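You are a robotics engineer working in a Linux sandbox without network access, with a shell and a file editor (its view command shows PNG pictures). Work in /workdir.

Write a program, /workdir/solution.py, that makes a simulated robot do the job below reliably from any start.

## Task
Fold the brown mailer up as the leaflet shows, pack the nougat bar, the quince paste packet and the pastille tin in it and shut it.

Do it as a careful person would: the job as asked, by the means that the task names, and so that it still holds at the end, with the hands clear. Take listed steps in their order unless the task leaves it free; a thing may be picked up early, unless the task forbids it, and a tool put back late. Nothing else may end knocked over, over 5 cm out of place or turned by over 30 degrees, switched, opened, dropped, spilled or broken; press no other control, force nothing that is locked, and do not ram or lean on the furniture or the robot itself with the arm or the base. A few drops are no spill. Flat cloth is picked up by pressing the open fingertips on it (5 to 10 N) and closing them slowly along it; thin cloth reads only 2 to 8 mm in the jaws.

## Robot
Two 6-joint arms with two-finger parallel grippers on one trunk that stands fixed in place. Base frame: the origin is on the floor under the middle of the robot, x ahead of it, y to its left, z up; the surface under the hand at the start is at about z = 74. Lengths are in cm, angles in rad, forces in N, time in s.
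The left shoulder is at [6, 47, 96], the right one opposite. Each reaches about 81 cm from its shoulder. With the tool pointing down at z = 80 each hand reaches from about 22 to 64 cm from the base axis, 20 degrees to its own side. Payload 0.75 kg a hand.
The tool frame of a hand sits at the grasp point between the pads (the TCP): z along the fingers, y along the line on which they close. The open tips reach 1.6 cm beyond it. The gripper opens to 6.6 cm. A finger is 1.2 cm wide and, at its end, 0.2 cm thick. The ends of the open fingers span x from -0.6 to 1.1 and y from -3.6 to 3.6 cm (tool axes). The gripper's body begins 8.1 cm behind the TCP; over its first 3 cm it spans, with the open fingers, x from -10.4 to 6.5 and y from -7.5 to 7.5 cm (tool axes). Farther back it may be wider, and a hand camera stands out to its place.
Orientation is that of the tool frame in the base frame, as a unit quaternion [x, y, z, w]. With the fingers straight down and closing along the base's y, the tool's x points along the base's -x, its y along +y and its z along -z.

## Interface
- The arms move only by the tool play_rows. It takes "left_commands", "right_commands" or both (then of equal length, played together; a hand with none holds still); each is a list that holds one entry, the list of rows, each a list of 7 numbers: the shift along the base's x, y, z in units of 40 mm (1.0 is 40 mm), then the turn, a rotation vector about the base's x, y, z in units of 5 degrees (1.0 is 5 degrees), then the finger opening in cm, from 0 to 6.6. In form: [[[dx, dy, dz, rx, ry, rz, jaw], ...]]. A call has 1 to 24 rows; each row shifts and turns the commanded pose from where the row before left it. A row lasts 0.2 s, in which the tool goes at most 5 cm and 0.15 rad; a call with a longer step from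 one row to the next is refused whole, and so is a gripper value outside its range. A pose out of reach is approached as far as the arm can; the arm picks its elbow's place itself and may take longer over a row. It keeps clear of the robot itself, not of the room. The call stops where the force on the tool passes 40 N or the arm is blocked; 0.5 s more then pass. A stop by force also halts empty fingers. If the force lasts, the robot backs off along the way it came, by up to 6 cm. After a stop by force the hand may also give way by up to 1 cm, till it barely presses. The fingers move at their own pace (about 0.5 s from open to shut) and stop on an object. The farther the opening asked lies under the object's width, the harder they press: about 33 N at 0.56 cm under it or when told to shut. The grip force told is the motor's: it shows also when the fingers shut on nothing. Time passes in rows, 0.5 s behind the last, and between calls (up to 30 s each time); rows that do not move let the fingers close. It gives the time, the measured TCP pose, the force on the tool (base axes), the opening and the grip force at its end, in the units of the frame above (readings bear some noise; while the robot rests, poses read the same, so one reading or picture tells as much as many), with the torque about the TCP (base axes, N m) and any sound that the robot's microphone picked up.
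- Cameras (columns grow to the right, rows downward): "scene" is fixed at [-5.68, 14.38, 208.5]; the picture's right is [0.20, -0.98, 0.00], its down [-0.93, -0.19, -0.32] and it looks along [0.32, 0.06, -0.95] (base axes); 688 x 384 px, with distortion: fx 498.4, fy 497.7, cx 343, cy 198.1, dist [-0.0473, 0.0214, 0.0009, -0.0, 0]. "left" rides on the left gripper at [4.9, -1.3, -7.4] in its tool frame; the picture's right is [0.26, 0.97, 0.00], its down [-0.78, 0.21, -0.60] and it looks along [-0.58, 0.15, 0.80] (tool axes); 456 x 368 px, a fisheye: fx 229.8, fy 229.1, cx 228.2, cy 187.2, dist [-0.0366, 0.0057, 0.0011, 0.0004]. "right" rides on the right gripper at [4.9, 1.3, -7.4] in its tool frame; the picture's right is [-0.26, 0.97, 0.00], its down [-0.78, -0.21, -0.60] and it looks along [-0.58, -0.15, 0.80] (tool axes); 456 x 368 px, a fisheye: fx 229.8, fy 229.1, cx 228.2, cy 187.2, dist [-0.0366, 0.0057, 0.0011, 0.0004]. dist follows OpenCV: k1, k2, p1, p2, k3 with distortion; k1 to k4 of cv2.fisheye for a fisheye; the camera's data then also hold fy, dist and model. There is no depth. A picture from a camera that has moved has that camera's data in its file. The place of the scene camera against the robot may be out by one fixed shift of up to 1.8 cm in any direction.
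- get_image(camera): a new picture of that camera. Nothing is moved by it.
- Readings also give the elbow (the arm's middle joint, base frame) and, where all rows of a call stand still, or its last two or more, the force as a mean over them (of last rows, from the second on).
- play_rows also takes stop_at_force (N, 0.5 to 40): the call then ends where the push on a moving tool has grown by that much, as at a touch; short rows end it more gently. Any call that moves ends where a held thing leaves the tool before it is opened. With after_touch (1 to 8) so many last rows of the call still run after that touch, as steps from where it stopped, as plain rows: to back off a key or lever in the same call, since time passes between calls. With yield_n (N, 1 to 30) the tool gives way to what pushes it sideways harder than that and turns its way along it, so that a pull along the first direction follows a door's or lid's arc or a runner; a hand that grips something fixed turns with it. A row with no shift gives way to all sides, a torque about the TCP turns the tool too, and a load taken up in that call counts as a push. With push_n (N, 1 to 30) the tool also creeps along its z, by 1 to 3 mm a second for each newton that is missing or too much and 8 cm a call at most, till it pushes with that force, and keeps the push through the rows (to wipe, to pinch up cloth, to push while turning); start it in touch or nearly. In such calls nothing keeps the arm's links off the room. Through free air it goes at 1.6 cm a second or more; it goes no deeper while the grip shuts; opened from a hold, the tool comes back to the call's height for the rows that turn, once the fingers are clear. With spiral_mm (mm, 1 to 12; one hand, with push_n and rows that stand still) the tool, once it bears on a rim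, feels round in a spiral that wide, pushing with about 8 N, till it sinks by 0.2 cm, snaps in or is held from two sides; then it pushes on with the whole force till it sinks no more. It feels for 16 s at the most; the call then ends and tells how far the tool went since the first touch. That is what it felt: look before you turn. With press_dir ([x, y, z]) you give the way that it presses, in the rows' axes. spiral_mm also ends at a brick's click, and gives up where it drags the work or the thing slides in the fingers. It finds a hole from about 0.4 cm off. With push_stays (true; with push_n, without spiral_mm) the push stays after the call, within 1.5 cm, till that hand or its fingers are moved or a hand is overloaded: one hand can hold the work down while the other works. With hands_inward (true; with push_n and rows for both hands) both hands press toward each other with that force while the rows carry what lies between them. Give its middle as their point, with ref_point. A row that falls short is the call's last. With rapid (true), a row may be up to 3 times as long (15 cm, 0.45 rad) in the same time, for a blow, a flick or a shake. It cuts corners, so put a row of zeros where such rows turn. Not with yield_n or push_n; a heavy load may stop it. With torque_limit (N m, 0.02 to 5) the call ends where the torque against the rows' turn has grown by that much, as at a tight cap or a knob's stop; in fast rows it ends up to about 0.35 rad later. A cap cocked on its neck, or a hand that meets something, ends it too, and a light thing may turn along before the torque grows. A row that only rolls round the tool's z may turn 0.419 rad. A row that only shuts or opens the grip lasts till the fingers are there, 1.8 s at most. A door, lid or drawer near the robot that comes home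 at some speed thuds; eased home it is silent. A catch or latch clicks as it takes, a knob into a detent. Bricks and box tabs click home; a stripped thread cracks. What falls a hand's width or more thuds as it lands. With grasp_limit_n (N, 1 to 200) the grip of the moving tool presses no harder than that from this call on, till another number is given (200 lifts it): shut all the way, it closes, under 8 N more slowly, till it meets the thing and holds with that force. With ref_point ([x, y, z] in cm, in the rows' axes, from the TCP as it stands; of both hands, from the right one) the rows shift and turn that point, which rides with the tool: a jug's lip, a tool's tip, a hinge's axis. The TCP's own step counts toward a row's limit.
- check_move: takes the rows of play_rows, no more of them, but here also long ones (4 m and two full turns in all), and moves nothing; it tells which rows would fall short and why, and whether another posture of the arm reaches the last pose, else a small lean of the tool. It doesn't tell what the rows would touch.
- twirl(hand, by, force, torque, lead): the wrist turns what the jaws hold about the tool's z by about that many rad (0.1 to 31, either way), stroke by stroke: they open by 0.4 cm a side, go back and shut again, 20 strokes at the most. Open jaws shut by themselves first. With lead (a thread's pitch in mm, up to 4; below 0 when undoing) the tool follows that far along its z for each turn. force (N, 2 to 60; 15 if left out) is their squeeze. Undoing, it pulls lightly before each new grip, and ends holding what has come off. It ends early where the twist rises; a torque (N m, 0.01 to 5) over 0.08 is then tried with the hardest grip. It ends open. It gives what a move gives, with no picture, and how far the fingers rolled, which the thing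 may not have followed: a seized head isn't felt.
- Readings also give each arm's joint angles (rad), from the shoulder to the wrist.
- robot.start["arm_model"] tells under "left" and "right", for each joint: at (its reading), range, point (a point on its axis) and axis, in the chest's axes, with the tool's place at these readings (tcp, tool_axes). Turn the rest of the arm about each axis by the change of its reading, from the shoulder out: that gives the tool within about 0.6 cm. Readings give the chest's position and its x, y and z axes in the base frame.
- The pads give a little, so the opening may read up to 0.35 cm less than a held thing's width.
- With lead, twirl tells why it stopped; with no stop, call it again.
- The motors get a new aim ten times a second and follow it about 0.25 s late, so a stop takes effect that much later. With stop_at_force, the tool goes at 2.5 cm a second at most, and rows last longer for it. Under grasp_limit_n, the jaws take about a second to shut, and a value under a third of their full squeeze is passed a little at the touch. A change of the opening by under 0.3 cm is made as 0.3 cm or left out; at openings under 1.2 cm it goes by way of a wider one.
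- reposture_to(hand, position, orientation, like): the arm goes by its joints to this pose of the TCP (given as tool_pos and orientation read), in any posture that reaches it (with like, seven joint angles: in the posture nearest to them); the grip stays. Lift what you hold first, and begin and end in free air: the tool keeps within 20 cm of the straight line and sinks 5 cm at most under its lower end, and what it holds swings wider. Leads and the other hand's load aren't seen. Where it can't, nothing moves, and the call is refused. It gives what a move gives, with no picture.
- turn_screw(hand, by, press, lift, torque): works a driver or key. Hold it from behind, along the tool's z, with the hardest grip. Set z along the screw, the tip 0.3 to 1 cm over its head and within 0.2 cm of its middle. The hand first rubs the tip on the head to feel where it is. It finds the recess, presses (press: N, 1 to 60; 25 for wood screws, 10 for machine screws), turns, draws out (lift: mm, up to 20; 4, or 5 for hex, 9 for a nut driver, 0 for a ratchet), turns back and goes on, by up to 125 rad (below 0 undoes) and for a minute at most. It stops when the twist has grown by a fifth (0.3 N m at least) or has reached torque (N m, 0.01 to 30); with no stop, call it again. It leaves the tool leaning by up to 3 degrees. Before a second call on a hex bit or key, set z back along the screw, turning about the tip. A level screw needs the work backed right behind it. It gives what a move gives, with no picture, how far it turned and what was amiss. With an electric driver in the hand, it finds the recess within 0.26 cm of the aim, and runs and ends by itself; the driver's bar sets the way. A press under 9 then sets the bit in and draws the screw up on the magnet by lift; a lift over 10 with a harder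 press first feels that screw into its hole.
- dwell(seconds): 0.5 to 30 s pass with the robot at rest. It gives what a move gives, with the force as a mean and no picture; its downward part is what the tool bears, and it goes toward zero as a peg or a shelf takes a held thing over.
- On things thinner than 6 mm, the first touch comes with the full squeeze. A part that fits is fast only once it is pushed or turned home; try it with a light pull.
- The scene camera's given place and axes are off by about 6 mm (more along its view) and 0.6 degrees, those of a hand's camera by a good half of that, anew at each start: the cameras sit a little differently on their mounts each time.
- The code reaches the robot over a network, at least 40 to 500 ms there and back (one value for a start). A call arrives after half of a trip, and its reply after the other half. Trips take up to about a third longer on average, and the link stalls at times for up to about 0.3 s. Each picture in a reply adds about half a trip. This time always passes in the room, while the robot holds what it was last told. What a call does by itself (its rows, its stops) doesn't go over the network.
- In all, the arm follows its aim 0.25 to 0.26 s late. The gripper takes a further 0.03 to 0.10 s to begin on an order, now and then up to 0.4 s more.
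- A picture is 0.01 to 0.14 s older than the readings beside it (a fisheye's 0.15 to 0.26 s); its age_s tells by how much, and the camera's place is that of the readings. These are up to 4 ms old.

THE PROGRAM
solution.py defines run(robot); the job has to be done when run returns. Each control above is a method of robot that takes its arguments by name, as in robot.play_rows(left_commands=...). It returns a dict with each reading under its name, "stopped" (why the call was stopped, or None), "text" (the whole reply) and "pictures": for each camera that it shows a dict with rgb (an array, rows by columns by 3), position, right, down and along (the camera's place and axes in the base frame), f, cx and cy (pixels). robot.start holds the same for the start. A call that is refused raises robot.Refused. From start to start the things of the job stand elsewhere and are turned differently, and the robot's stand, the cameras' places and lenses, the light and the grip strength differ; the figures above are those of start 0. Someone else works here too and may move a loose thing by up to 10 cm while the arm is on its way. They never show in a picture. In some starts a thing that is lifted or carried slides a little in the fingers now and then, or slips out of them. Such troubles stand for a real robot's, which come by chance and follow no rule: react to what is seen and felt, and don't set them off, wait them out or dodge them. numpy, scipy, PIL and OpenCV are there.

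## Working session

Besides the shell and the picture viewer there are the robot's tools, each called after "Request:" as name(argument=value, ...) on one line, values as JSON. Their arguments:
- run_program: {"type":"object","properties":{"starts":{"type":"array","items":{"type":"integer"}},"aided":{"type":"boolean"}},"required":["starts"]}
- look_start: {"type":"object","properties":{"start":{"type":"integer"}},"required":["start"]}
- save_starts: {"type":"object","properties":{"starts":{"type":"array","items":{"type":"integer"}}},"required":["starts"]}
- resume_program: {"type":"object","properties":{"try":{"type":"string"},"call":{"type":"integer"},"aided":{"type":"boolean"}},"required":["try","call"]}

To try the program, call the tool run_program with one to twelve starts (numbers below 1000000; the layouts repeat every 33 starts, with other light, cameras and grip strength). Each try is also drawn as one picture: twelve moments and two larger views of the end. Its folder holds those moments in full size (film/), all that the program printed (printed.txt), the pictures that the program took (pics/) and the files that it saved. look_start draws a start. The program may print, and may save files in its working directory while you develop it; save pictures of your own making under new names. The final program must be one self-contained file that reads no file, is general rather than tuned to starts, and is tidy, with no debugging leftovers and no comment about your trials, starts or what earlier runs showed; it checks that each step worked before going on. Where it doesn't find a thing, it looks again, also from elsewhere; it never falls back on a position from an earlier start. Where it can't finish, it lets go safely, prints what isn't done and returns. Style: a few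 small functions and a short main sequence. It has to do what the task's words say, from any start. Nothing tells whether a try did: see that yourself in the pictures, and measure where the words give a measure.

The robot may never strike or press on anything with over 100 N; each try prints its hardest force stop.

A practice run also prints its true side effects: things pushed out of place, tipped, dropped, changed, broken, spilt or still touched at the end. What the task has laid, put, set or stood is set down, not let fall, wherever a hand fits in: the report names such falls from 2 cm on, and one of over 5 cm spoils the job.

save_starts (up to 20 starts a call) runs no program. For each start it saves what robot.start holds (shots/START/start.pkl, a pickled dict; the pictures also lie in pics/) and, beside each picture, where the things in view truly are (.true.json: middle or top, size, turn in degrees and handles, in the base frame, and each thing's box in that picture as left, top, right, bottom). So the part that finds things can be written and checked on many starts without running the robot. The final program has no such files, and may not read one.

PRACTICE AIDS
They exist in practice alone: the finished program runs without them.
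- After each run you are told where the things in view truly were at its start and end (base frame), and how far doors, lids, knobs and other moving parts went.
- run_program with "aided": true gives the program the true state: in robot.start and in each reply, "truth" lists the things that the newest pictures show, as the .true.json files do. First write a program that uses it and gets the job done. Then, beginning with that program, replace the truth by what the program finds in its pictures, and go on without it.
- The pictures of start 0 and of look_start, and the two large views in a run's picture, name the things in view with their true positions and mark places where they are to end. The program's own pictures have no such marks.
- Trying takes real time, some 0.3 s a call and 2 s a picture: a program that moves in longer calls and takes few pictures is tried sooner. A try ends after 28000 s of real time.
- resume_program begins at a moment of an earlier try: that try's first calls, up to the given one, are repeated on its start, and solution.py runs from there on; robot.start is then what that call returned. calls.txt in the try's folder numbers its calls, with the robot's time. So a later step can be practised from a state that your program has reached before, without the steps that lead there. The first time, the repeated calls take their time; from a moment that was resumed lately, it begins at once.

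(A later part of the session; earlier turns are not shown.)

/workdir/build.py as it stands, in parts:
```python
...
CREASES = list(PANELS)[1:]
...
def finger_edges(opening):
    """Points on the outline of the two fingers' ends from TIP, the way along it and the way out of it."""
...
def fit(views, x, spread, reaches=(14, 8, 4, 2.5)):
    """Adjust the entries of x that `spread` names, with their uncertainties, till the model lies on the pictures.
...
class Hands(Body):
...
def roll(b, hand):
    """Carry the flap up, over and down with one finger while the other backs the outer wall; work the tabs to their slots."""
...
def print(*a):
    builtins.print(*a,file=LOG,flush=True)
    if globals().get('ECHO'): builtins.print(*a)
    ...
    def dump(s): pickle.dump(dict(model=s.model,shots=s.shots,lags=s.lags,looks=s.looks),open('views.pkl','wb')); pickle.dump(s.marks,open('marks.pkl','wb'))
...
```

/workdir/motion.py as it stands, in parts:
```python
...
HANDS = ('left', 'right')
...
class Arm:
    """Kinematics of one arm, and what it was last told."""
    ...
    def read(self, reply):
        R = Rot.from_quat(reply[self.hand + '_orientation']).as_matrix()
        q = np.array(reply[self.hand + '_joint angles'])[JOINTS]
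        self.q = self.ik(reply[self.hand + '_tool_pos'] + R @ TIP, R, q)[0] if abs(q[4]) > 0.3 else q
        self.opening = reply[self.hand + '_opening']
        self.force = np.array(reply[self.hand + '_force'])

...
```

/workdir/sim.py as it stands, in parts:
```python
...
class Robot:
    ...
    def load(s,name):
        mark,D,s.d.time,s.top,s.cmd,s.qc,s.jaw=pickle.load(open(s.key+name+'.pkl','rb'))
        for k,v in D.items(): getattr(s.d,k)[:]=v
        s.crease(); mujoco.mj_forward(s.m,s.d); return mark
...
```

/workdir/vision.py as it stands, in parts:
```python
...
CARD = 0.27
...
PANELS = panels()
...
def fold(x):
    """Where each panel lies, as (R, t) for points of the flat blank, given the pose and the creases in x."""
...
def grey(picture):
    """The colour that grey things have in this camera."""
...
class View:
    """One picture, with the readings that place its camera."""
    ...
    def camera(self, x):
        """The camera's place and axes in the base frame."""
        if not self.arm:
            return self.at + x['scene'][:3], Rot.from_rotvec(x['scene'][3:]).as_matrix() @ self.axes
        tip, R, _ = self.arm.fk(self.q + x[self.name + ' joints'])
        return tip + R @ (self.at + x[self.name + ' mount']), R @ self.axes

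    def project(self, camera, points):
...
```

```bash
cd /workdir; cat > lk.py <<'E'
"""helpers to replay the looks of real runs"""
import pickle,sys,time,glob,numpy as np
for p in ('motion.py','vision.py','hands.py'): exec(open(p).read())
np.set_printoptions(precision=1,suppress=True,linewidth=220)
SHORT={'front':'F','back':'B','lid':'lid','tuck':'tuck'}
for s_,S_ in (('left','L'),('right','R')):
    for a_,b_ in (('outer','o'),('top','t'),('inner','i'),('front ear','fe'),('back ear','be'),('wing','w')): SHORT[s_+' '+a_]=S_+b_
class Run:
    def __init__(s,name):
        s.name=name; D=pickle.load(open(f'runs/{name}/views.pkl','rb')); s.shots=D['shots']; s.looks=D['looks']; s.arm={h:Arm(D['model'],h) for h in HANDS}
        s.tint={}
        for c in ('scene',*HANDS): s.tint[c]=grey({'rgb':cv2.imdecode(next(x for x in s.shots if x['cam']==c)['pic']['rgb'],1)})
    def view(s,k):
        x=s.shots[k]; a=s.arm.get(x['cam'])
        if a: a.q,a.opening=x['q'],x['opening']
        return View(x['cam'],{**x['pic'],'rgb':cv2.imdecode(x['pic']['rgb'],1)},a,s.tint[x['cam']])
    def look(s,i):
        l=s.looks[i]; return [s.view(k) for k in l['shots']],l['prior'],l['now'],{**l['prior'],**l['ang'],'pose':l['pose']+l['bias']}
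def draw(v,xs,size=(456,368)):
    im=(255*np.clip(v.rgb/255.,0,1)[:,:,::-1]**.7).astype(np.uint8).copy(); k=1; o=np.zeros(2)
    if v.name=='scene':
        c=v.camera(xs[0]); m=xs[0]['pose'][:3]+(0,0,4); p=v.project(c,m); r=int(v.data['f']*30/np.linalg.norm(m-c[0])); k=456/(2*r)
        im=cv2.resize(cv2.getRectSubPix(im,(2*r,int(1.6*r)),tuple(map(float,p))),(456,368),interpolation=cv2.INTER_CUBIC); o=p-(r,int(1.6*r)/2)
    for x,col in zip(xs,((0,255,0),(0,0,255),(255,0,0))):
        if x.get('hide'): continue
        for n,(R,t) in fold(x).items():
            P=np.c_[PANELS[n][1],np.full(len(PANELS[n][1]),CARD/2)]; P=np.vstack([np.linspace(a,b,6) for a,b in zip(P,np.roll(P,-1,0))])
            cv2.polylines(im,[np.int32(np.clip((v.project(v.camera(x),P@R.T+t)-o)*k,-2000,2000)*16)],True,col,1,cv2.LINE_AA,4)
    return im
def sheet(ims,n=3,name='tmp/a.png'):
    ims=ims+[ims[0]*0]*(-len(ims)%n); cv2.imwrite(name,np.vstack([np.hstack(ims[k:k+n]) for k in range(0,len(ims),n)]))
E
python - <<'E'
exec(open('lk.py').read())
r=Run('042_start19'); ims=[]
for i in (5,17,19,21):
    V,prior,now,T=r.look(i); ims+=[draw(v,[{**T,'hide':1}]) for v in V]
sheet(ims)
ims=[]
for i in (24,25,34,35,43,45):
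    V,prior,now,T=r.look(i); ims+=[draw(v,[{**T,'hide':1}]) for v in V]
sheet(ims,4,'tmp/b.png')
E
```

```text
(no output)
```

View /workdir/tmp/a.png

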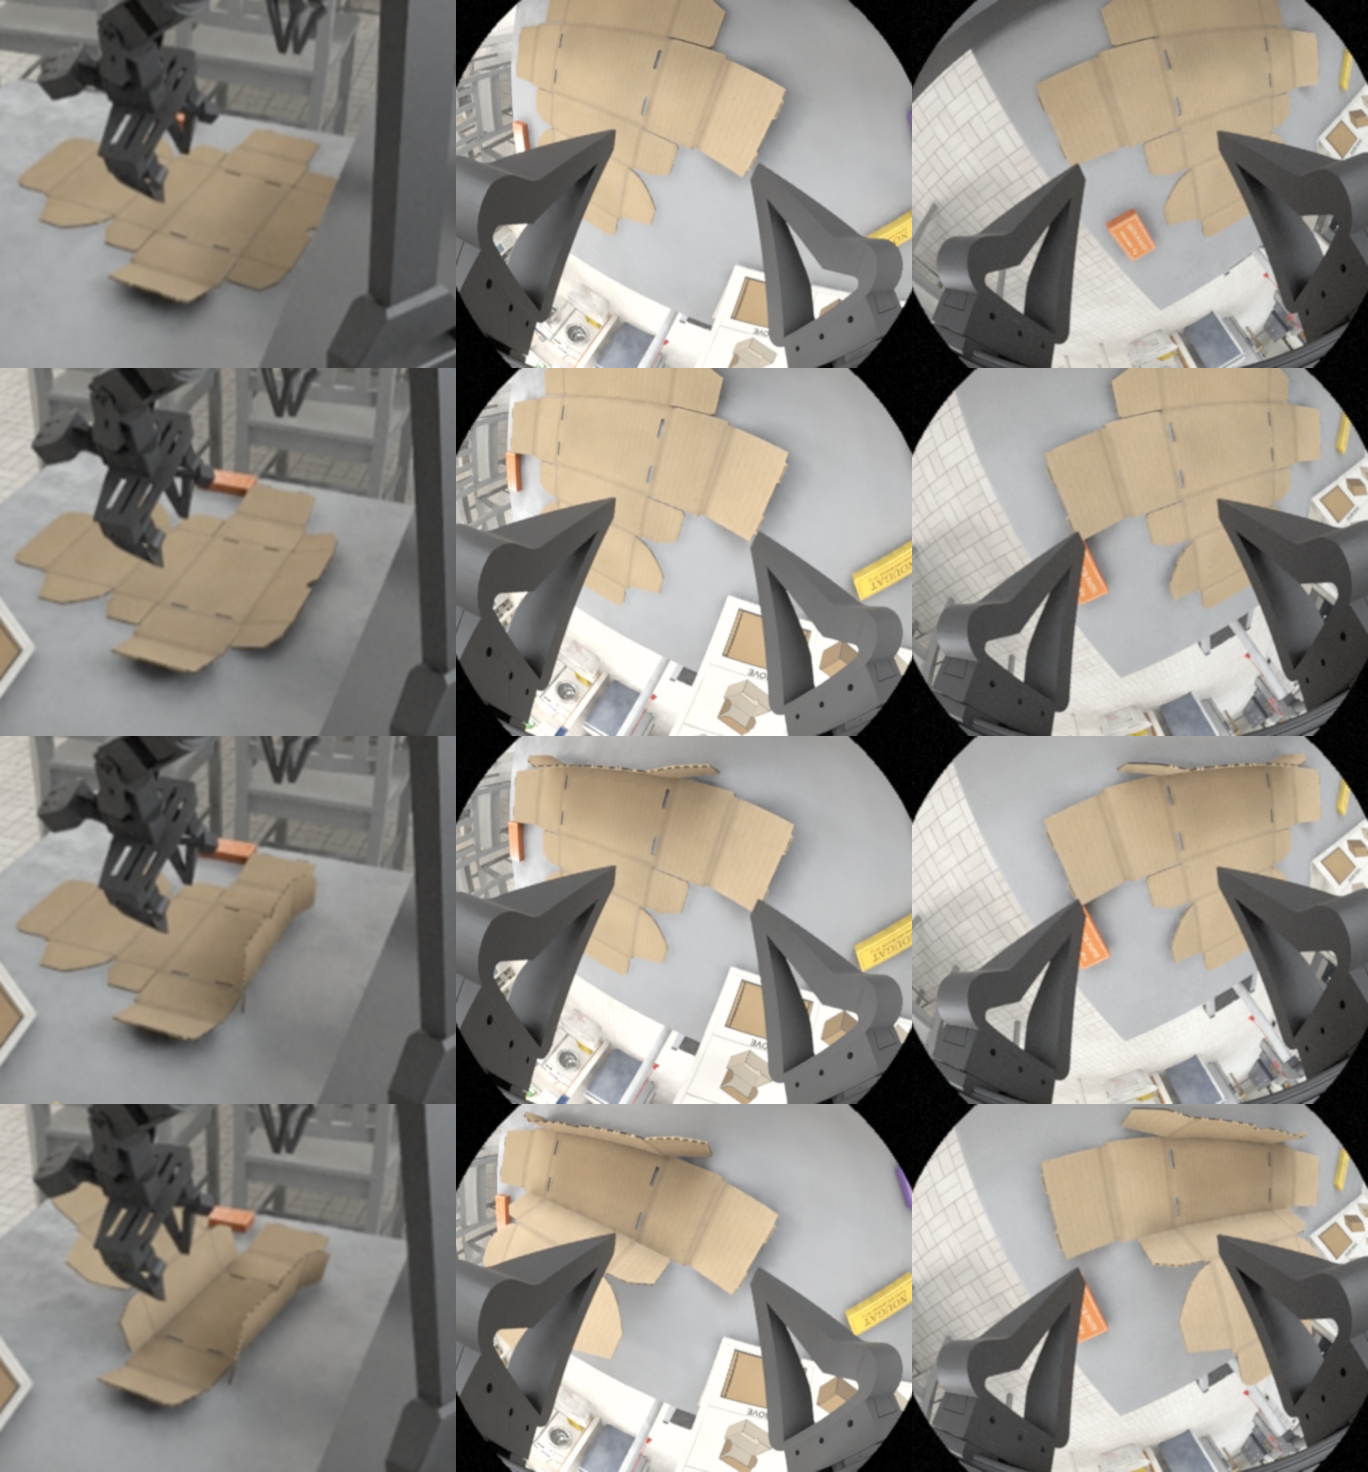

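View /workdir/tmp/b.png

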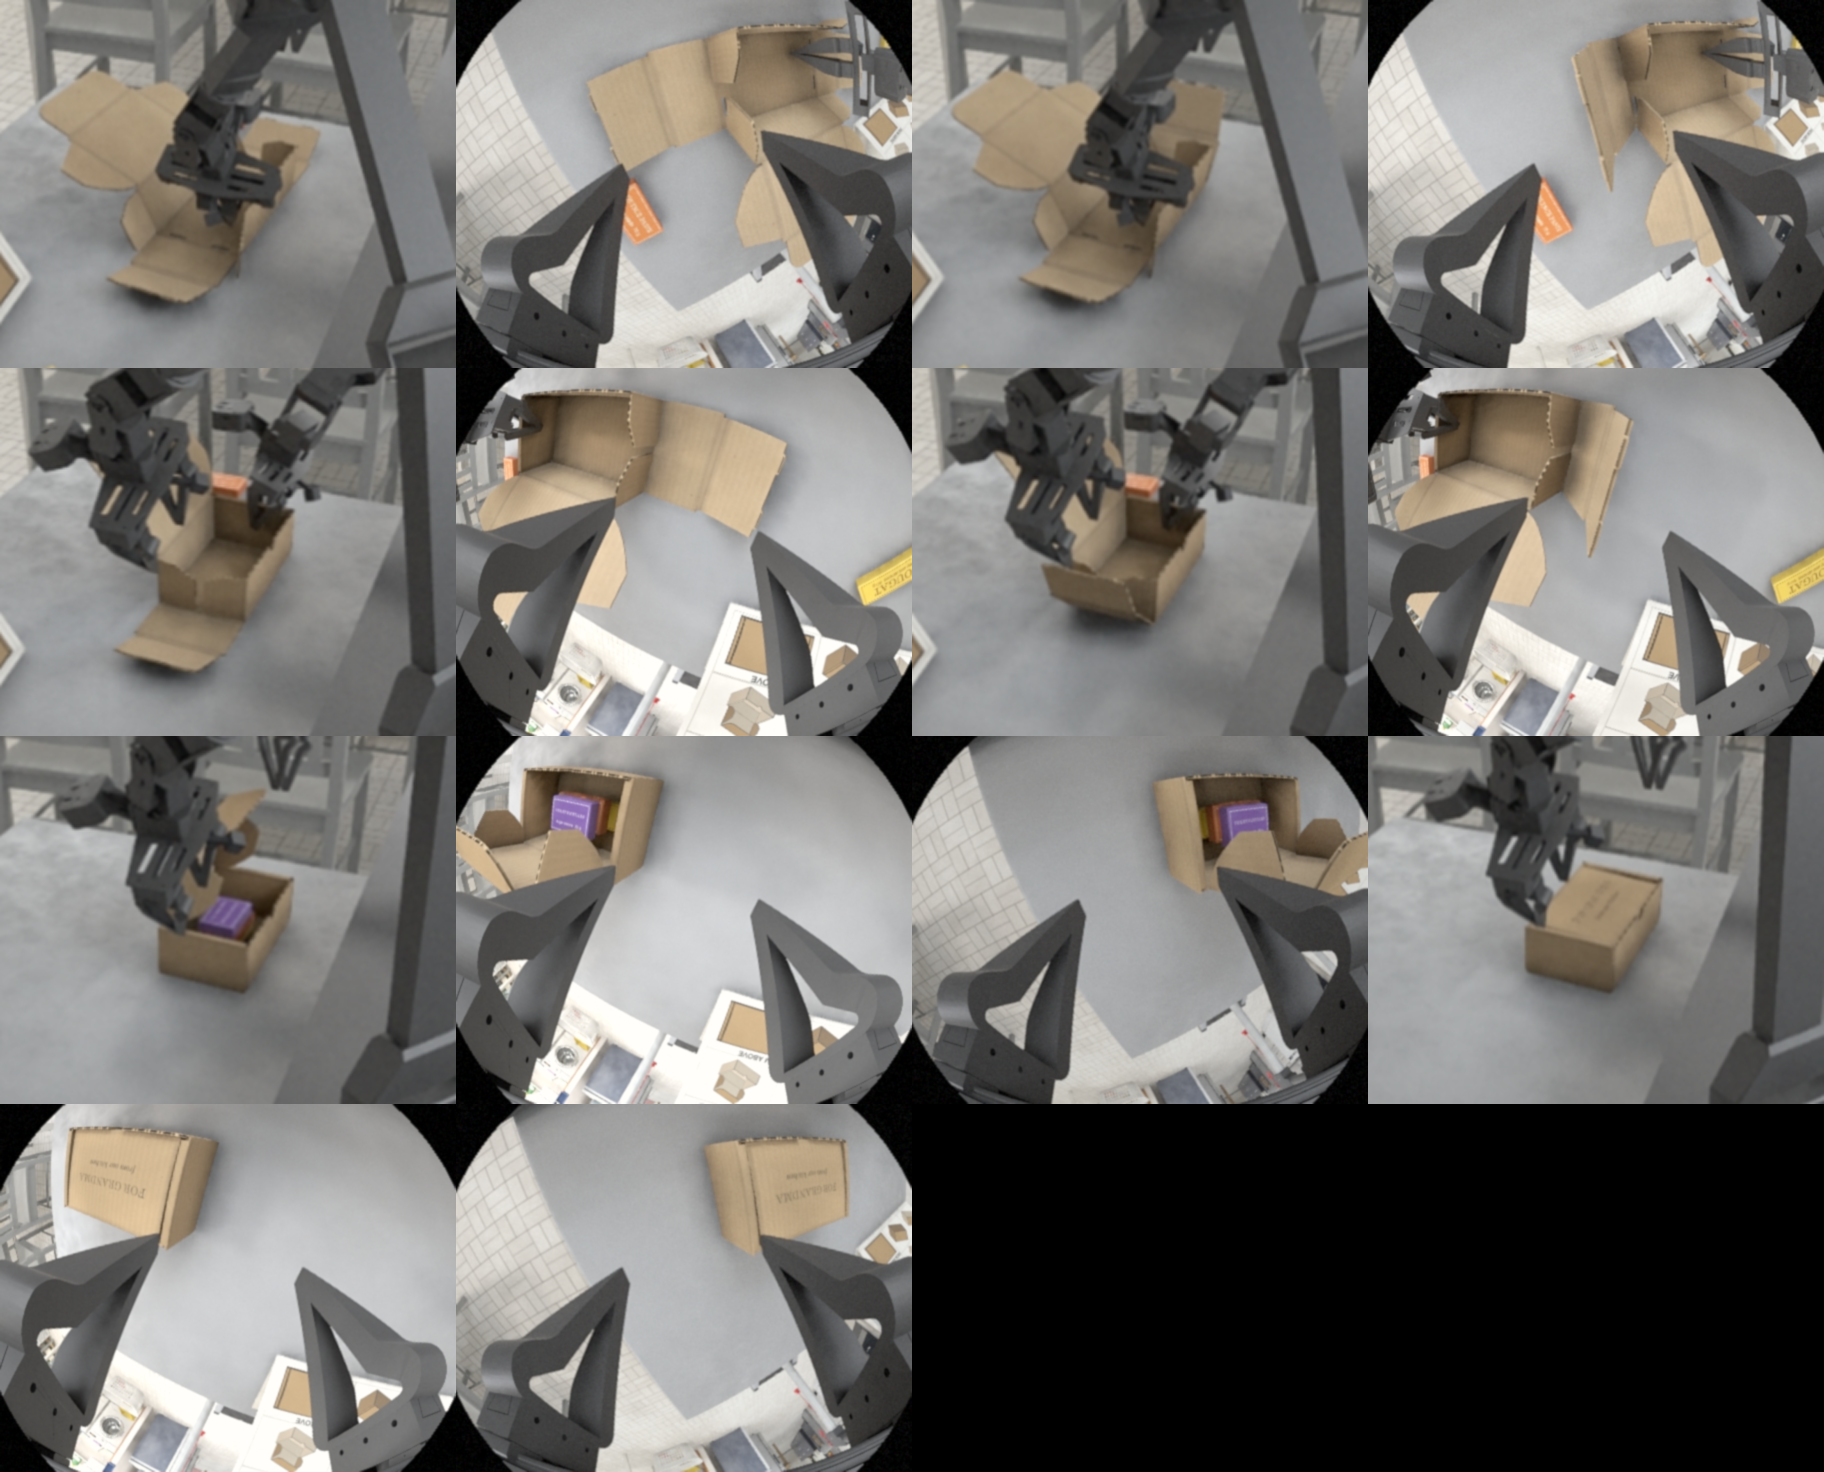

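```bash
cd /workdir; cat > look1.py <<'E'
BORDERS = {name: np.vstack([np.linspace((*a, CARD / 2), (*b, CARD / 2), 1 + int(np.linalg.norm(b - a) / 4), False)
                            for a, b in zip(outline, np.roll(outline, -1, 0))]) for name, (_, outline) in PANELS.items()}
CUTS = np.cumsum([len(b) for b in BORDERS.values()])[:-1]


class Evidence:
    """What speaks for and against card in each pixel of a view, in square cm."""

    def __init__(self, view, x):
        self.view, self.camera = view, view.camera(x)
        card = (view.warm > 0.075) & (view.warm < 0.3) & (view.light > 20)
        bare = (np.abs(view.warm) < 0.06) * np.clip((view.light / np.median(view.light[card]) - 0.65) / 0.3, 0, 1).astype(np.float32)
        if view.arm:
            points, along, _ = finger_edges(view.opening)
            for k in (0, 25):
                ends = [points[k + 7] - 0.3 * along[k + 7], points[k + 16] - 0.3 * along[k + 16]]
                ends += [ends[1] + 8 * along[k + 16], ends[0] + 8 * along[k + 7]]
                cv2.fillPoly(bare, [np.int32(view.project((view.at + x[view.name + ' mount'], view.axes), np.array(ends)))], 0)
        self.map = (card - 0.7 * bare).astype(np.float32) * np.float32(np.linalg.norm(x['pose'][:3] - self.camera[0]) / view.data['f']) ** 2

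    def covered(self, points):
        mask = np.zeros(self.map.shape, np.uint8)
        for outline in np.split(np.int32(np.clip(self.view.project(self.camera, points), -900, 1500) * 16), CUTS):
            cv2.fillPoly(mask, [outline], 1, cv2.LINE_4, 4)
        return cv2.mean(self.map, mask)[0] * cv2.countNonZero(mask)


def match(evidence, x):
    points = np.vstack([BORDERS[n] @ R.T + t for n, (R, t) in fold(x).items()])
    return sum(e.covered(points) for e in evidence)
E
python - <<'E'
exec(open('lk.py').read()); exec(open('look1.py').read())
ims=[]
for run,i in (('042_start19',21),('042_start24',5),('041_start3',6),('042_start27',25)):
    r=Run(run); V,prior,now,T=r.look(i); E=[Evidence(v,T) for v in V]
    t=time.time(); print([match(E,T) for _ in range(20)][0],(time.time()-t)/20)
    t=time.time(); [fold(T) for _ in range(20)]; print((time.time()-t)/20)
    for e in E:
        m=e.map/np.abs(e.map).max(); e.view.rgb=np.dstack([np.clip(m,0,1)*255,e.view.light*.4,np.clip(-m,0,1)*255]); ims.append(draw(e.view,[T]))
sheet(ims)
E
```

```text
1877.7278938265044 0.0017444252967834472
0.00047702789306640624
1983.649531368208 0.0015791773796081543
0.00045162439346313477
2539.594892034591 0.0015840530395507812
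0.00041952133178710935
1089.3708575310984 0.0013863921165466308
0.0005276083946228027
```

View /workdir/tmp/a.png

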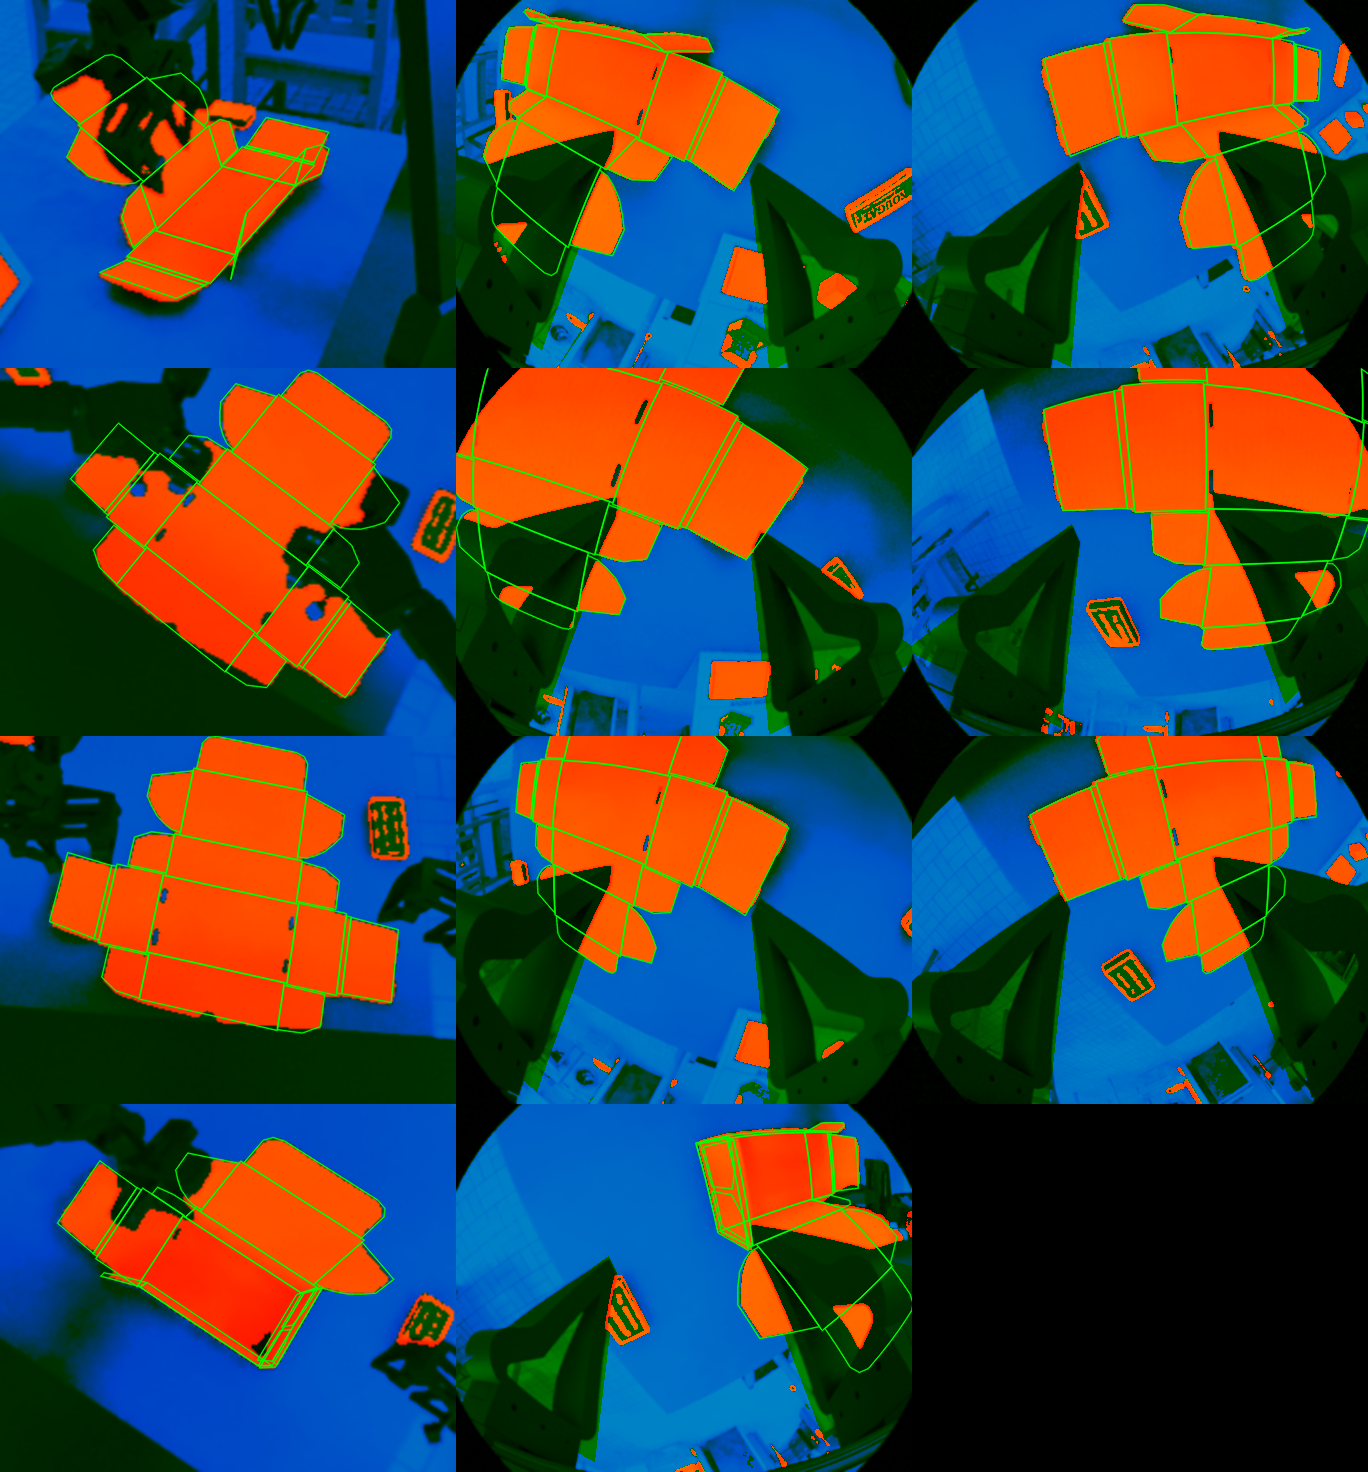

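```bash
cd /workdir; python - <<'E'
s=open('look1.py').read()
s=s.replace("card = (view.warm > 0.075) & (view.warm < 0.3) & (view.light > 20)","hue = cv2.cvtColor(view.rgb, cv2.COLOR_RGB2HSV)[..., 0]\n        card = (view.warm > 0.075) & (view.warm < 0.3) & (view.light > 20) & (np.abs(hue - 34) < 9)")
s=s.replace("(card - 0.7 * bare)","(1.1 * card - 0.1 - 0.7 * bare)")
s+='''

def climb(score, x, moves, sizes):
    """Pattern search: take each of the moves, in shrinking sizes, for as long as that raises the score."""
    best = score(x)
    for size in sizes:
        for _ in range(6):
            before = best
            for move in moves:
                for sign in (size, -size):
                    y = {**x, **{k: x[k] + sign * np.array(d) for k, d in move.items()}}
                    if (value := score(y)) > best:
                        x, best = y, value
                        break
            if best < before + 1:
                break
    return best, x


SLIDES = [{'pose': d} for d in ((1, 0, 0, 0), (0, 1, 0, 0), (0, 0, 0, 4), (0, 0.5, 0, -4), (0, 0.5, 0, 4))]


def locate(views, x, now, loose):
    evidence = [Evidence(v, x) for v in views]
    bends = [{k: 8} for k in loose] + [{'back': 8, 'lid': -12}] * ('back' in loose)

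    def score(y):
        return match(evidence, y) - 0.06 * sum(min(abs(y[k] - x[k]), abs(y[k] - now.get(k, x[k]))) for k in loose)

    y = max((climb(score, y, SLIDES, (4, 2, 1, 0.4)) for y in [x] + [{**x, **now}] * bool(now)), key=lambda f: f[0])[1]
    for k in sorted(now, key=CREASES.index):
        y = max(({**y, k: a} for a in [y[k], *np.arange(min(x[k], now[k]) - 20, max(x[k], now[k]) + 20, 5)]), key=score)
    y = climb(score, y, SLIDES + bends, (1, 0.4, 0.2))[1]
    z, support = fit(views, y, {'pose': [0.4, 0.4, 0.001, 1.5], **dict.fromkeys(loose, 4.0)}, (6, 4, 2.5))
    return y, z, support
'''
open('look1.py','w').write(s)
E
cat > ev.py <<'E'
"""python ev.py PART NPARTS [filter]: run locate on recorded looks, save the results"""
exec(open('lk.py').read()); exec(open('look1.py').read())
out=[]; part,n=map(int,sys.argv[1:3]); flt=sys.argv[3] if len(sys.argv)>3 else 'True'
for name in sorted(p.split('/')[1] for p in glob.glob('runs/04[12]_*/views.pkl'))[part::n]:
    r=Run(name)
    for i,l in enumerate(r.looks):
        now=l['now']
        if not eval(flt): continue
        V,prior,now,T=r.look(i); lat=[h for h in HANDS if prior[h+' top']>60]
        loose=[k for k in CREASES if 'top' not in k and not any(k.startswith(h) and 'wing' not in k for h in lat) and not (lat and k in('front','back'))]
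        t=time.time(); y,z,sup=locate(V,prior,now,loose)
        out.append(dict(run=name,i=i,prior=prior,now=now,T=T,y=y,z=z,sup=sup,dt=time.time()-t,loose=loose,tilt=r.shots[l['shots'][0]]['truth']['brown mailer']['tilt'],cams=''.join(v.name[0] for v in V),fresh=r.shots[l['shots'][0]]['fresh']))
pickle.dump(out,open(f'tmp/ev{part}.pkl','wb'))
E
cat > es.py <<'E'
exec(open('lk.py').read())
A=[a for k in (0,1) for a in pickle.load(open(f'tmp/ev{k}.pkl','rb'))]; A.sort(key=lambda a:(a['run'],a['i']))
print(len(A),'time',np.mean([a['dt'] for a in A]).round(2)); lim=float(sys.argv[1]) if len(sys.argv)>1 else 6
for w in 'yz':
    P=np.abs([(a[w]['pose']-a['T']['pose'])[[0,1,3]] for a in A]); print(w,'pose med',np.median(P,0).round(2).tolist(),'95%',np.percentile(P,95,axis=0).round(2).tolist())
    print(w,' '.join(f"{SHORT[k]}:{np.median(e):.1f}/{np.percentile(np.abs(e),95):.0f}" for k in CREASES if len(e:=[a[w][k]-a['T'][k] for a in A if k in a['now']])))
n=0
for a in A:
    d=(a['z']['pose']-a['T']['pose'])[[0,1,3]]; bad={SHORT[k]:f"{a['prior'][k]:.0f}>{a['T'][k]:.0f}:{a['y'][k]:.0f},{a['z'][k]:.0f}"+'?'*(k not in a['fresh']) for k in a['loose'] if abs(a['z'][k]-a['T'][k])>lim}
    if bad or (np.abs(d)>(.6,.6,2.5)).any():
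        n+=1
        if n<60: print(a['run'][2:].replace('_start','.'),a['i'],a['cams'],a['sup'],d,f"t{a['tilt']:.0f}"*(a['tilt']>2),' '.join(f'{k}={v}' for k,v in bad.items()))
print(n,'bad')
E
export OMP_NUM_THREADS=1 OPENBLAS_NUM_THREADS=1; time (python ev.py 0 2 'now' & python ev.py 1 2 'now'; wait); python es.py
```

```text
272 time 0.53
y pose med [0.1, 0.09, 0.38] 95% [0.28, 0.51, 1.36]
y F:-1.6/8 B:-0.4/5 lid:0.3/4 tuck:-0.4/3 Ro:-2.3/5 Lo:1.1/3 Ri:-0.0/7 Li:-2.3/9 Rfe:1.6/76 Lfe:1.5/7 Rbe:0.8/5 Lbe:0.1/1 Rw:-0.5/4 Lw:-0.1/6
z pose med [0.05, 0.08, 0.31] 95% [0.14, 0.28, 0.89]
z F:-0.7/9 B:-0.6/3 lid:0.3/5 tuck:-0.7/3 Ro:-1.6/3 Lo:-0.7/3 Ri:-0.6/6 Li:-2.8/8 Rfe:0.9/75 Lfe:0.9/7 Rbe:0.7/4 Lbe:-0.1/2 Rw:-1.3/5 Lw:0.6/5
1.0 20 slr 1503 [0.  0.  0.1]  tuck=0>0:-8,-6?
1.12 13 slr 165 [  46.6  128.3 -233.8] t178 F=0>0:78,81? B=-0>2:-72,-71? Ro=0>0:6,7? Lo=-0>0:-8,-8? Li=18>18:24,24? Rfe=1>1:14,15? Rbe=0>0:31,31?
1.13 5 slr 718 [-0.1 -0.1  0.5]  Li=0>17:9,9
1.13 7 slr 723 [-0.1 -0.1  0.2]  Li=17>17:6,6
1.13 12 slr 748 [-0.1 -0.2  0.5]  F=0>15:10,8? Li=17>17:8,7
1.13 13 slr 727 [-0.  -0.1  0.4]  F=15>14:6,7?
1.13 14 slr 719 [-0.1 -0.2  0.4]  Li=17>17:9,10
1.13 15 slr 721 [-0.1 -0.1  0.3]  F=14>14:6,7?
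1.14 8 slr 642 [-0.1 -0.1 -0.3]  Li=19>19:8,8
1.14 11 slr 0 [  -3.5   22.8 -185.8] t6 F=0>0:-89,-89? B=-0>2:-75,-75? Ro=-0>0:42,42? Lo=-0>0:-45,-45?
1.15 6 slr 735 [-0.  -0.1  0.5]  Li=0>18:6,5 Lw=0>0:11,7?
1.15 24 slr 1602 [ 0.1 -0.  -0.2]  Li=18>18:12,12
1.2 15 slr 87 [ 87.7  48.5 -90.5] t27 F=0>0:59,59? B=0>2:-59,-63? Ro=-0>0:-67,-67? Lo=0>0:61,60? Ri=17>17:3,3? Li=18>18:56,55? Rfe=0>0:35,35? Lfe=0>0:44,44? Rbe=0>0:-11,-11? Lbe=0>0:-6,-6? Rw=15>15:4,4? Lw=1>1:31,31?
1.3 10 slr 745 [-0.1 -0.   0.5]  Ri=19>19:11,11
1.3 15 slr 764 [-0.   0.   0.3]  F=14>14:8,8
1.3 16 slr 768 [ 0.  -0.   0.3]  F=14>14:10,8
1.5 14 slr 583 [-0.1 -0.2  0.3] t5 B=0>-2:16,16 lid=0>-2:-18,-17 tuck=0>0:10,8? Ro=0>-0:8,8 Rw=15>14:34,33
1.5 18 slr 677 [-0.   0.1 -0.4] t4 F=7>21:13,12? B=1>0:13,14 lid=-2>-2:-7,-8? tuck=0>0:-6,-7? Lfe=1>1:6,7 Lbe=0>0:8,9 Rw=14>14:7,6
1.5 19 slr 694 [-0.  -0.   0.2] t3 F=21>20:14,13? B=0>5:15,15? lid=-2>-1:-9,-8? Lfe=1>1:6,7
1.5 20 slr 691 [-0.1  0.  -0.4] t3 F=20>20:13,13? tuck=0>0:-8,-9? Lo=-6>-6:3,4 Ri=14>14:3,4 Li=15>15:4,3 Lbe=0>0:8,9
1.5 21 slr 692 [-0.  -0.   0.4]  F=20>20:12,12? tuck=0>0:-6,-7? Lo=-6>-6:2,3 Li=15>15:4,3 Lfe=1>1:8,8 Lbe=0>0:10,10
1.6 17 slr 640 [-0.1 -0.2 -0.6] t3 Ro=0>-2:8,9 Li=18>18:10,10 Rfe=0>-0:13,13 Rbe=0>1:15,15 Rw=15>15:31,32
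1.6 18 slr 978 [-0.1 -0.  -0.2]  B=-0>2:8,8? lid=0>-1:-12,-10? tuck=0>0:13,12? Rbe=1>10:16,16
1.6 20 slr 1331 [-0.1  0.  -0.3]  tuck=0>0:23,21? Li=18>18:8,10 Rw=15>2:-21,-21 Lw=1>1:-14,-13?
1.6 24 slr 1275 [ 0.  -0.  -0.3]  tuck=0>0:6,6? Lw=1>1:-24,-24
1.6 26 slr 1314 [-0.  -0.1 -0.3]  Lw=1>1:-15,-13
1.6 28 slr 1306 [ 0.  -0.  -0.3]  Lw=1>1:-20,-19
1.9 4 slr 745 [-0.1  0.  -0.1]  Li=0>20:14,13
1.9 14 slr 585 [-0.1 -0.  -0.2] t4 B=-0>-0:8,9 lid=0>0:-6,-6? Ro=-0>-1:11,12 Ri=18>17:7,6 Li=20>19:8,9 Rfe=0>-0:11,10 Rbe=0>1:18,18 Lbe=0>0:-9,-8? Rw=15>15:24,25
1.9 15 slr 937 [-0.1  0.1 -0.4] t3 B=-0>1:16,14? lid=0>-1:-12,-11? tuck=0>0:-8,-6? Ro=-1>0:7,8 Rbe=1>6:11,13 Lw=0>0:-11,-11?
1.9 17 slr 1454 [-0.2  0.   0.1]  Li=19>19:10,11
1.9 23 slr 1414 [-0.1  0.1  0. ]  Li=19>19:8,10
2.17 7 slr 725 [-0.1 -0.   0.2]  Li=19>19:8,8
2.17 10 slr 732 [-0.1  0.  -0.3]  Li=19>19:9,10
2.17 12 slr 724 [-0.1  0.  -0.2]  F=0>13:5,5?
2.17 19 slr 1448 [-0.   0.1 -0.2]  tuck=0>0:13,11? Ri=18>18:12,12
2.17 21 sr 983 [-0.1  0.  -0.2]  Lw=1>1:-7,-7?
2.17 24 sl 931 [-0.1  0.2 -0.5]  Rbe=84>84:76,77
2.17 25 sr 1018 [-0.1 -0.1 -0.4]  lid=-42>-33:-42,-39 tuck=0>0:11,11? Li=19>19:11,11 Rw=2>2:14,12 Lw=1>14:28,28
2.17 29 sl 1070 [0.  0.2 0. ]  tuck=0>0:-6,-6?
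2.17 30 sl 1131 [-0.   0.2  0. ]  Lw=4>4:18,16
2.18 12 slr 760 [-0.  0. -1.]  F=0>16:10,10
2.18 17 sr 852 [-0.  0. -0.]  Rfe=-19>3:85,85 Lw=0>0:21,19?
2.18 20 sr 864 [-0.1  0.  -0. ]  Lw=0>0:14,14?
2.18 23 sr 882 [-0.  -0.  -0.6]  Rfe=3>89:21,22
2.18 24 sr 959 [-0.1  0.1 -0.5]  Lfe=-19>-19:-9,-10
2.18 26 sl 936 [ 0.1  0.  -0. ]  Rw=2>2:-19,-17?
2.18 27 sr 1082 [0.  0.1 0.1]  tuck=0>0:13,12? Lbe=-1>1:-9,-11 Rw=2>2:12,12 Lw=0>11:29,28
2.18 34 sl 741 [-0.   1.3 -3.4]  Li=19>21:29,30 Lfe=81>90:81,81? Lw=1>1:23,22
2.19 19 slr 1107 [-0.1 -0.4  0.4]  Li=20>20:8,9
2.19 21 slr 1377 [ 0.  -0.2 -0.7]  tuck=0>0:8,7?
2.19 25 sr 968 [ 0.  -0.5 -0.1]  Li=20>20:29,28
2.19 27 sl 1007 [-0.  -0.1 -0.2]  Li=20>20:13,13 Rfe=81>88:81,81
2.19 34 sl 1031 [-0.   0.1 -0.4]  tuck=0>0:6,6?
2.19 35 sl 1045 [-0.  -0.  -0.1]  Li=20>21:30,28 Lfe=84>90:84,83? Lbe=84>90:84,83? Lw=1>1:12,12
2.20 16 slr 1445 [-0.  -0.1 -0. ]  Ri=18>18:12,12
2.20 18 sr 915 [ 0.  -0.2  1. ]  tuck=0>0:16,15?
2.20 19 sr 982 [ 0.  -0.2  1. ]  Rbe=89>89:97,96
2.20 22 sr 876 [ 0.  -0.2  0.1]  B=60>92:100,99 lid=-41>-30:-41,-41 tuck=0>0:-10,-9? Rw=2>2:-17,-16
115 bad
real	1m30.032s
user	2m36.366s
sys	0m0.834s
```

```bash
cd /workdir; python - <<'E'
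exec(open('lk.py').read())
A={(a['run'],a['i']):a for k in (0,1) for a in pickle.load(open(f'tmp/ev{k}.pkl','rb'))}
ims=[]
for run,i in (('041_start13',5),('041_start15',6),('042_start17',12),('041_start3',10)):
    r=Run(run); V,prior,now,T=r.look(i); a=A[run,i]; ims+=[draw(v,[{**T,'pose':a['z']['pose']},a['z']]) for v in V]
sheet(ims)
E
grep -h -A3 '  top ' runs/04[12]_*/log.txt | grep -E '^ +top|^out' | awk '{ if ($1=="top") {printf "\n%s %s jaw %s |", $2,$3,$5} else {printf " %s", $0} }' | cut -c1-70 | sort -k4,4n | awk 'NR%2==0' | head -70
```

```text
14 26 jaw 3.81 | out r e [0.1 0.  0.4] t5 F=6
12 26 jaw 3.83 |
12 26 jaw 3.86 |
12 26 jaw 3.99 |
5 20 jaw 4.03 | out r  
6 21 jaw 4.14 | out r  
4 18 jaw 5.21 |
4 18 jaw 5.26 | out r e [-0.   0.1  1.1]  Rw=16
4 18 jaw 5.28 | out r e [-0.2  0.1  1.2]  Rw=16
4 18 jaw 5.42 | out r e [-0.   0.3  1.2]  Rw=16
4 18 jaw 5.5 | out r e [-0.1  0.1  1.1]  Rw=14
4 18 jaw 5.57 | out r e [ 0.1 -0.   1.2]  Rw=15
4 18 jaw 5.58 | out r e [-0.2  0.2  1.3]  Rw=16
5 20 jaw 5.62 | out r  Ri=19
5 20 jaw 5.64 | out l e [0.  0.2 0.4]  Li=17
6 21 jaw 5.67 | out r  Ri=18
14 26 jaw 5.71 | out r  F=32
5 20 jaw 5.75 | out r  Ri=19
4 18 jaw 5.8 | out r e [ 0.  -0.2  0.4]  Ri=17
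14 26 jaw 5.86 | out r e [0.1 0.  0.4]  F=29
4 18 jaw 5.86 | out r e [0.  0.1 1.1]  Rw=17
5 20 jaw 5.89 | out l  Li=18
4 18 jaw 5.91 | out r e [-0.   0.1  1.3]  Rw=15
14 26 jaw 5.92 | out r e [0.  0.  0.4]  F=15
5 20 jaw 5.94 | out r  Ri=18
6 21 jaw 5.95 | out r e [-0.  -0.1  0.4]  Ri=19
5 20 jaw 5.96 | out r  Ri=19
4 18 jaw 5.98 | out r e [-0.1  0.1  1. ]  Rw=18
5 20 jaw 5.98 | out l  Li=18
5 20 jaw 5.98 | out l e [-0.4  0.   0.1]  Li=18
12 26 jaw 5.99 | out r e [0.2 0.  0.4]  F=16
12 26 jaw 6.0 | out r  F=14
5 20 jaw 6.0 | out l e [0.  0.2 0.5]  Li=18
12 26 jaw 6.01 | out r t4 F=15
12 26 jaw 6.02 | out r  F=16
5 20 jaw 6.02 | out l  Li=19
5 20 jaw 6.02 | out l  Li=19
5 20 jaw 6.02 | out r  Ri=18
5 20 jaw 6.03 | out l  Li=18
5 20 jaw 6.03 | out r e [0.1 0.  0.5]  Ri=18
5 20 jaw 6.04 | out l  Li=19
14 26 jaw 6.05 | out r e [ 0.2 -0.2  0.5]  F=16
5 20 jaw 6.06 | out r e [-0.   0.   0.4]  Ri=18
12 26 jaw 6.08 |
12 26 jaw 6.08 | out r  F=17
12 23 jaw 6.09 | out r e [0.  0.1 0.4] t4 Ri=14 F=21 Lo=-7
5 20 jaw 6.09 | out l  Li=20
5 20 jaw 6.1 | out r  Ri=19
5 20 jaw 6.11 | out r  Ri=19
5 20 jaw 6.12 | out l e [-0.1 -0.2  0.4]  Li=19
12 26 jaw 6.13 |
5 20 jaw 6.14 | out l  Li=20
```

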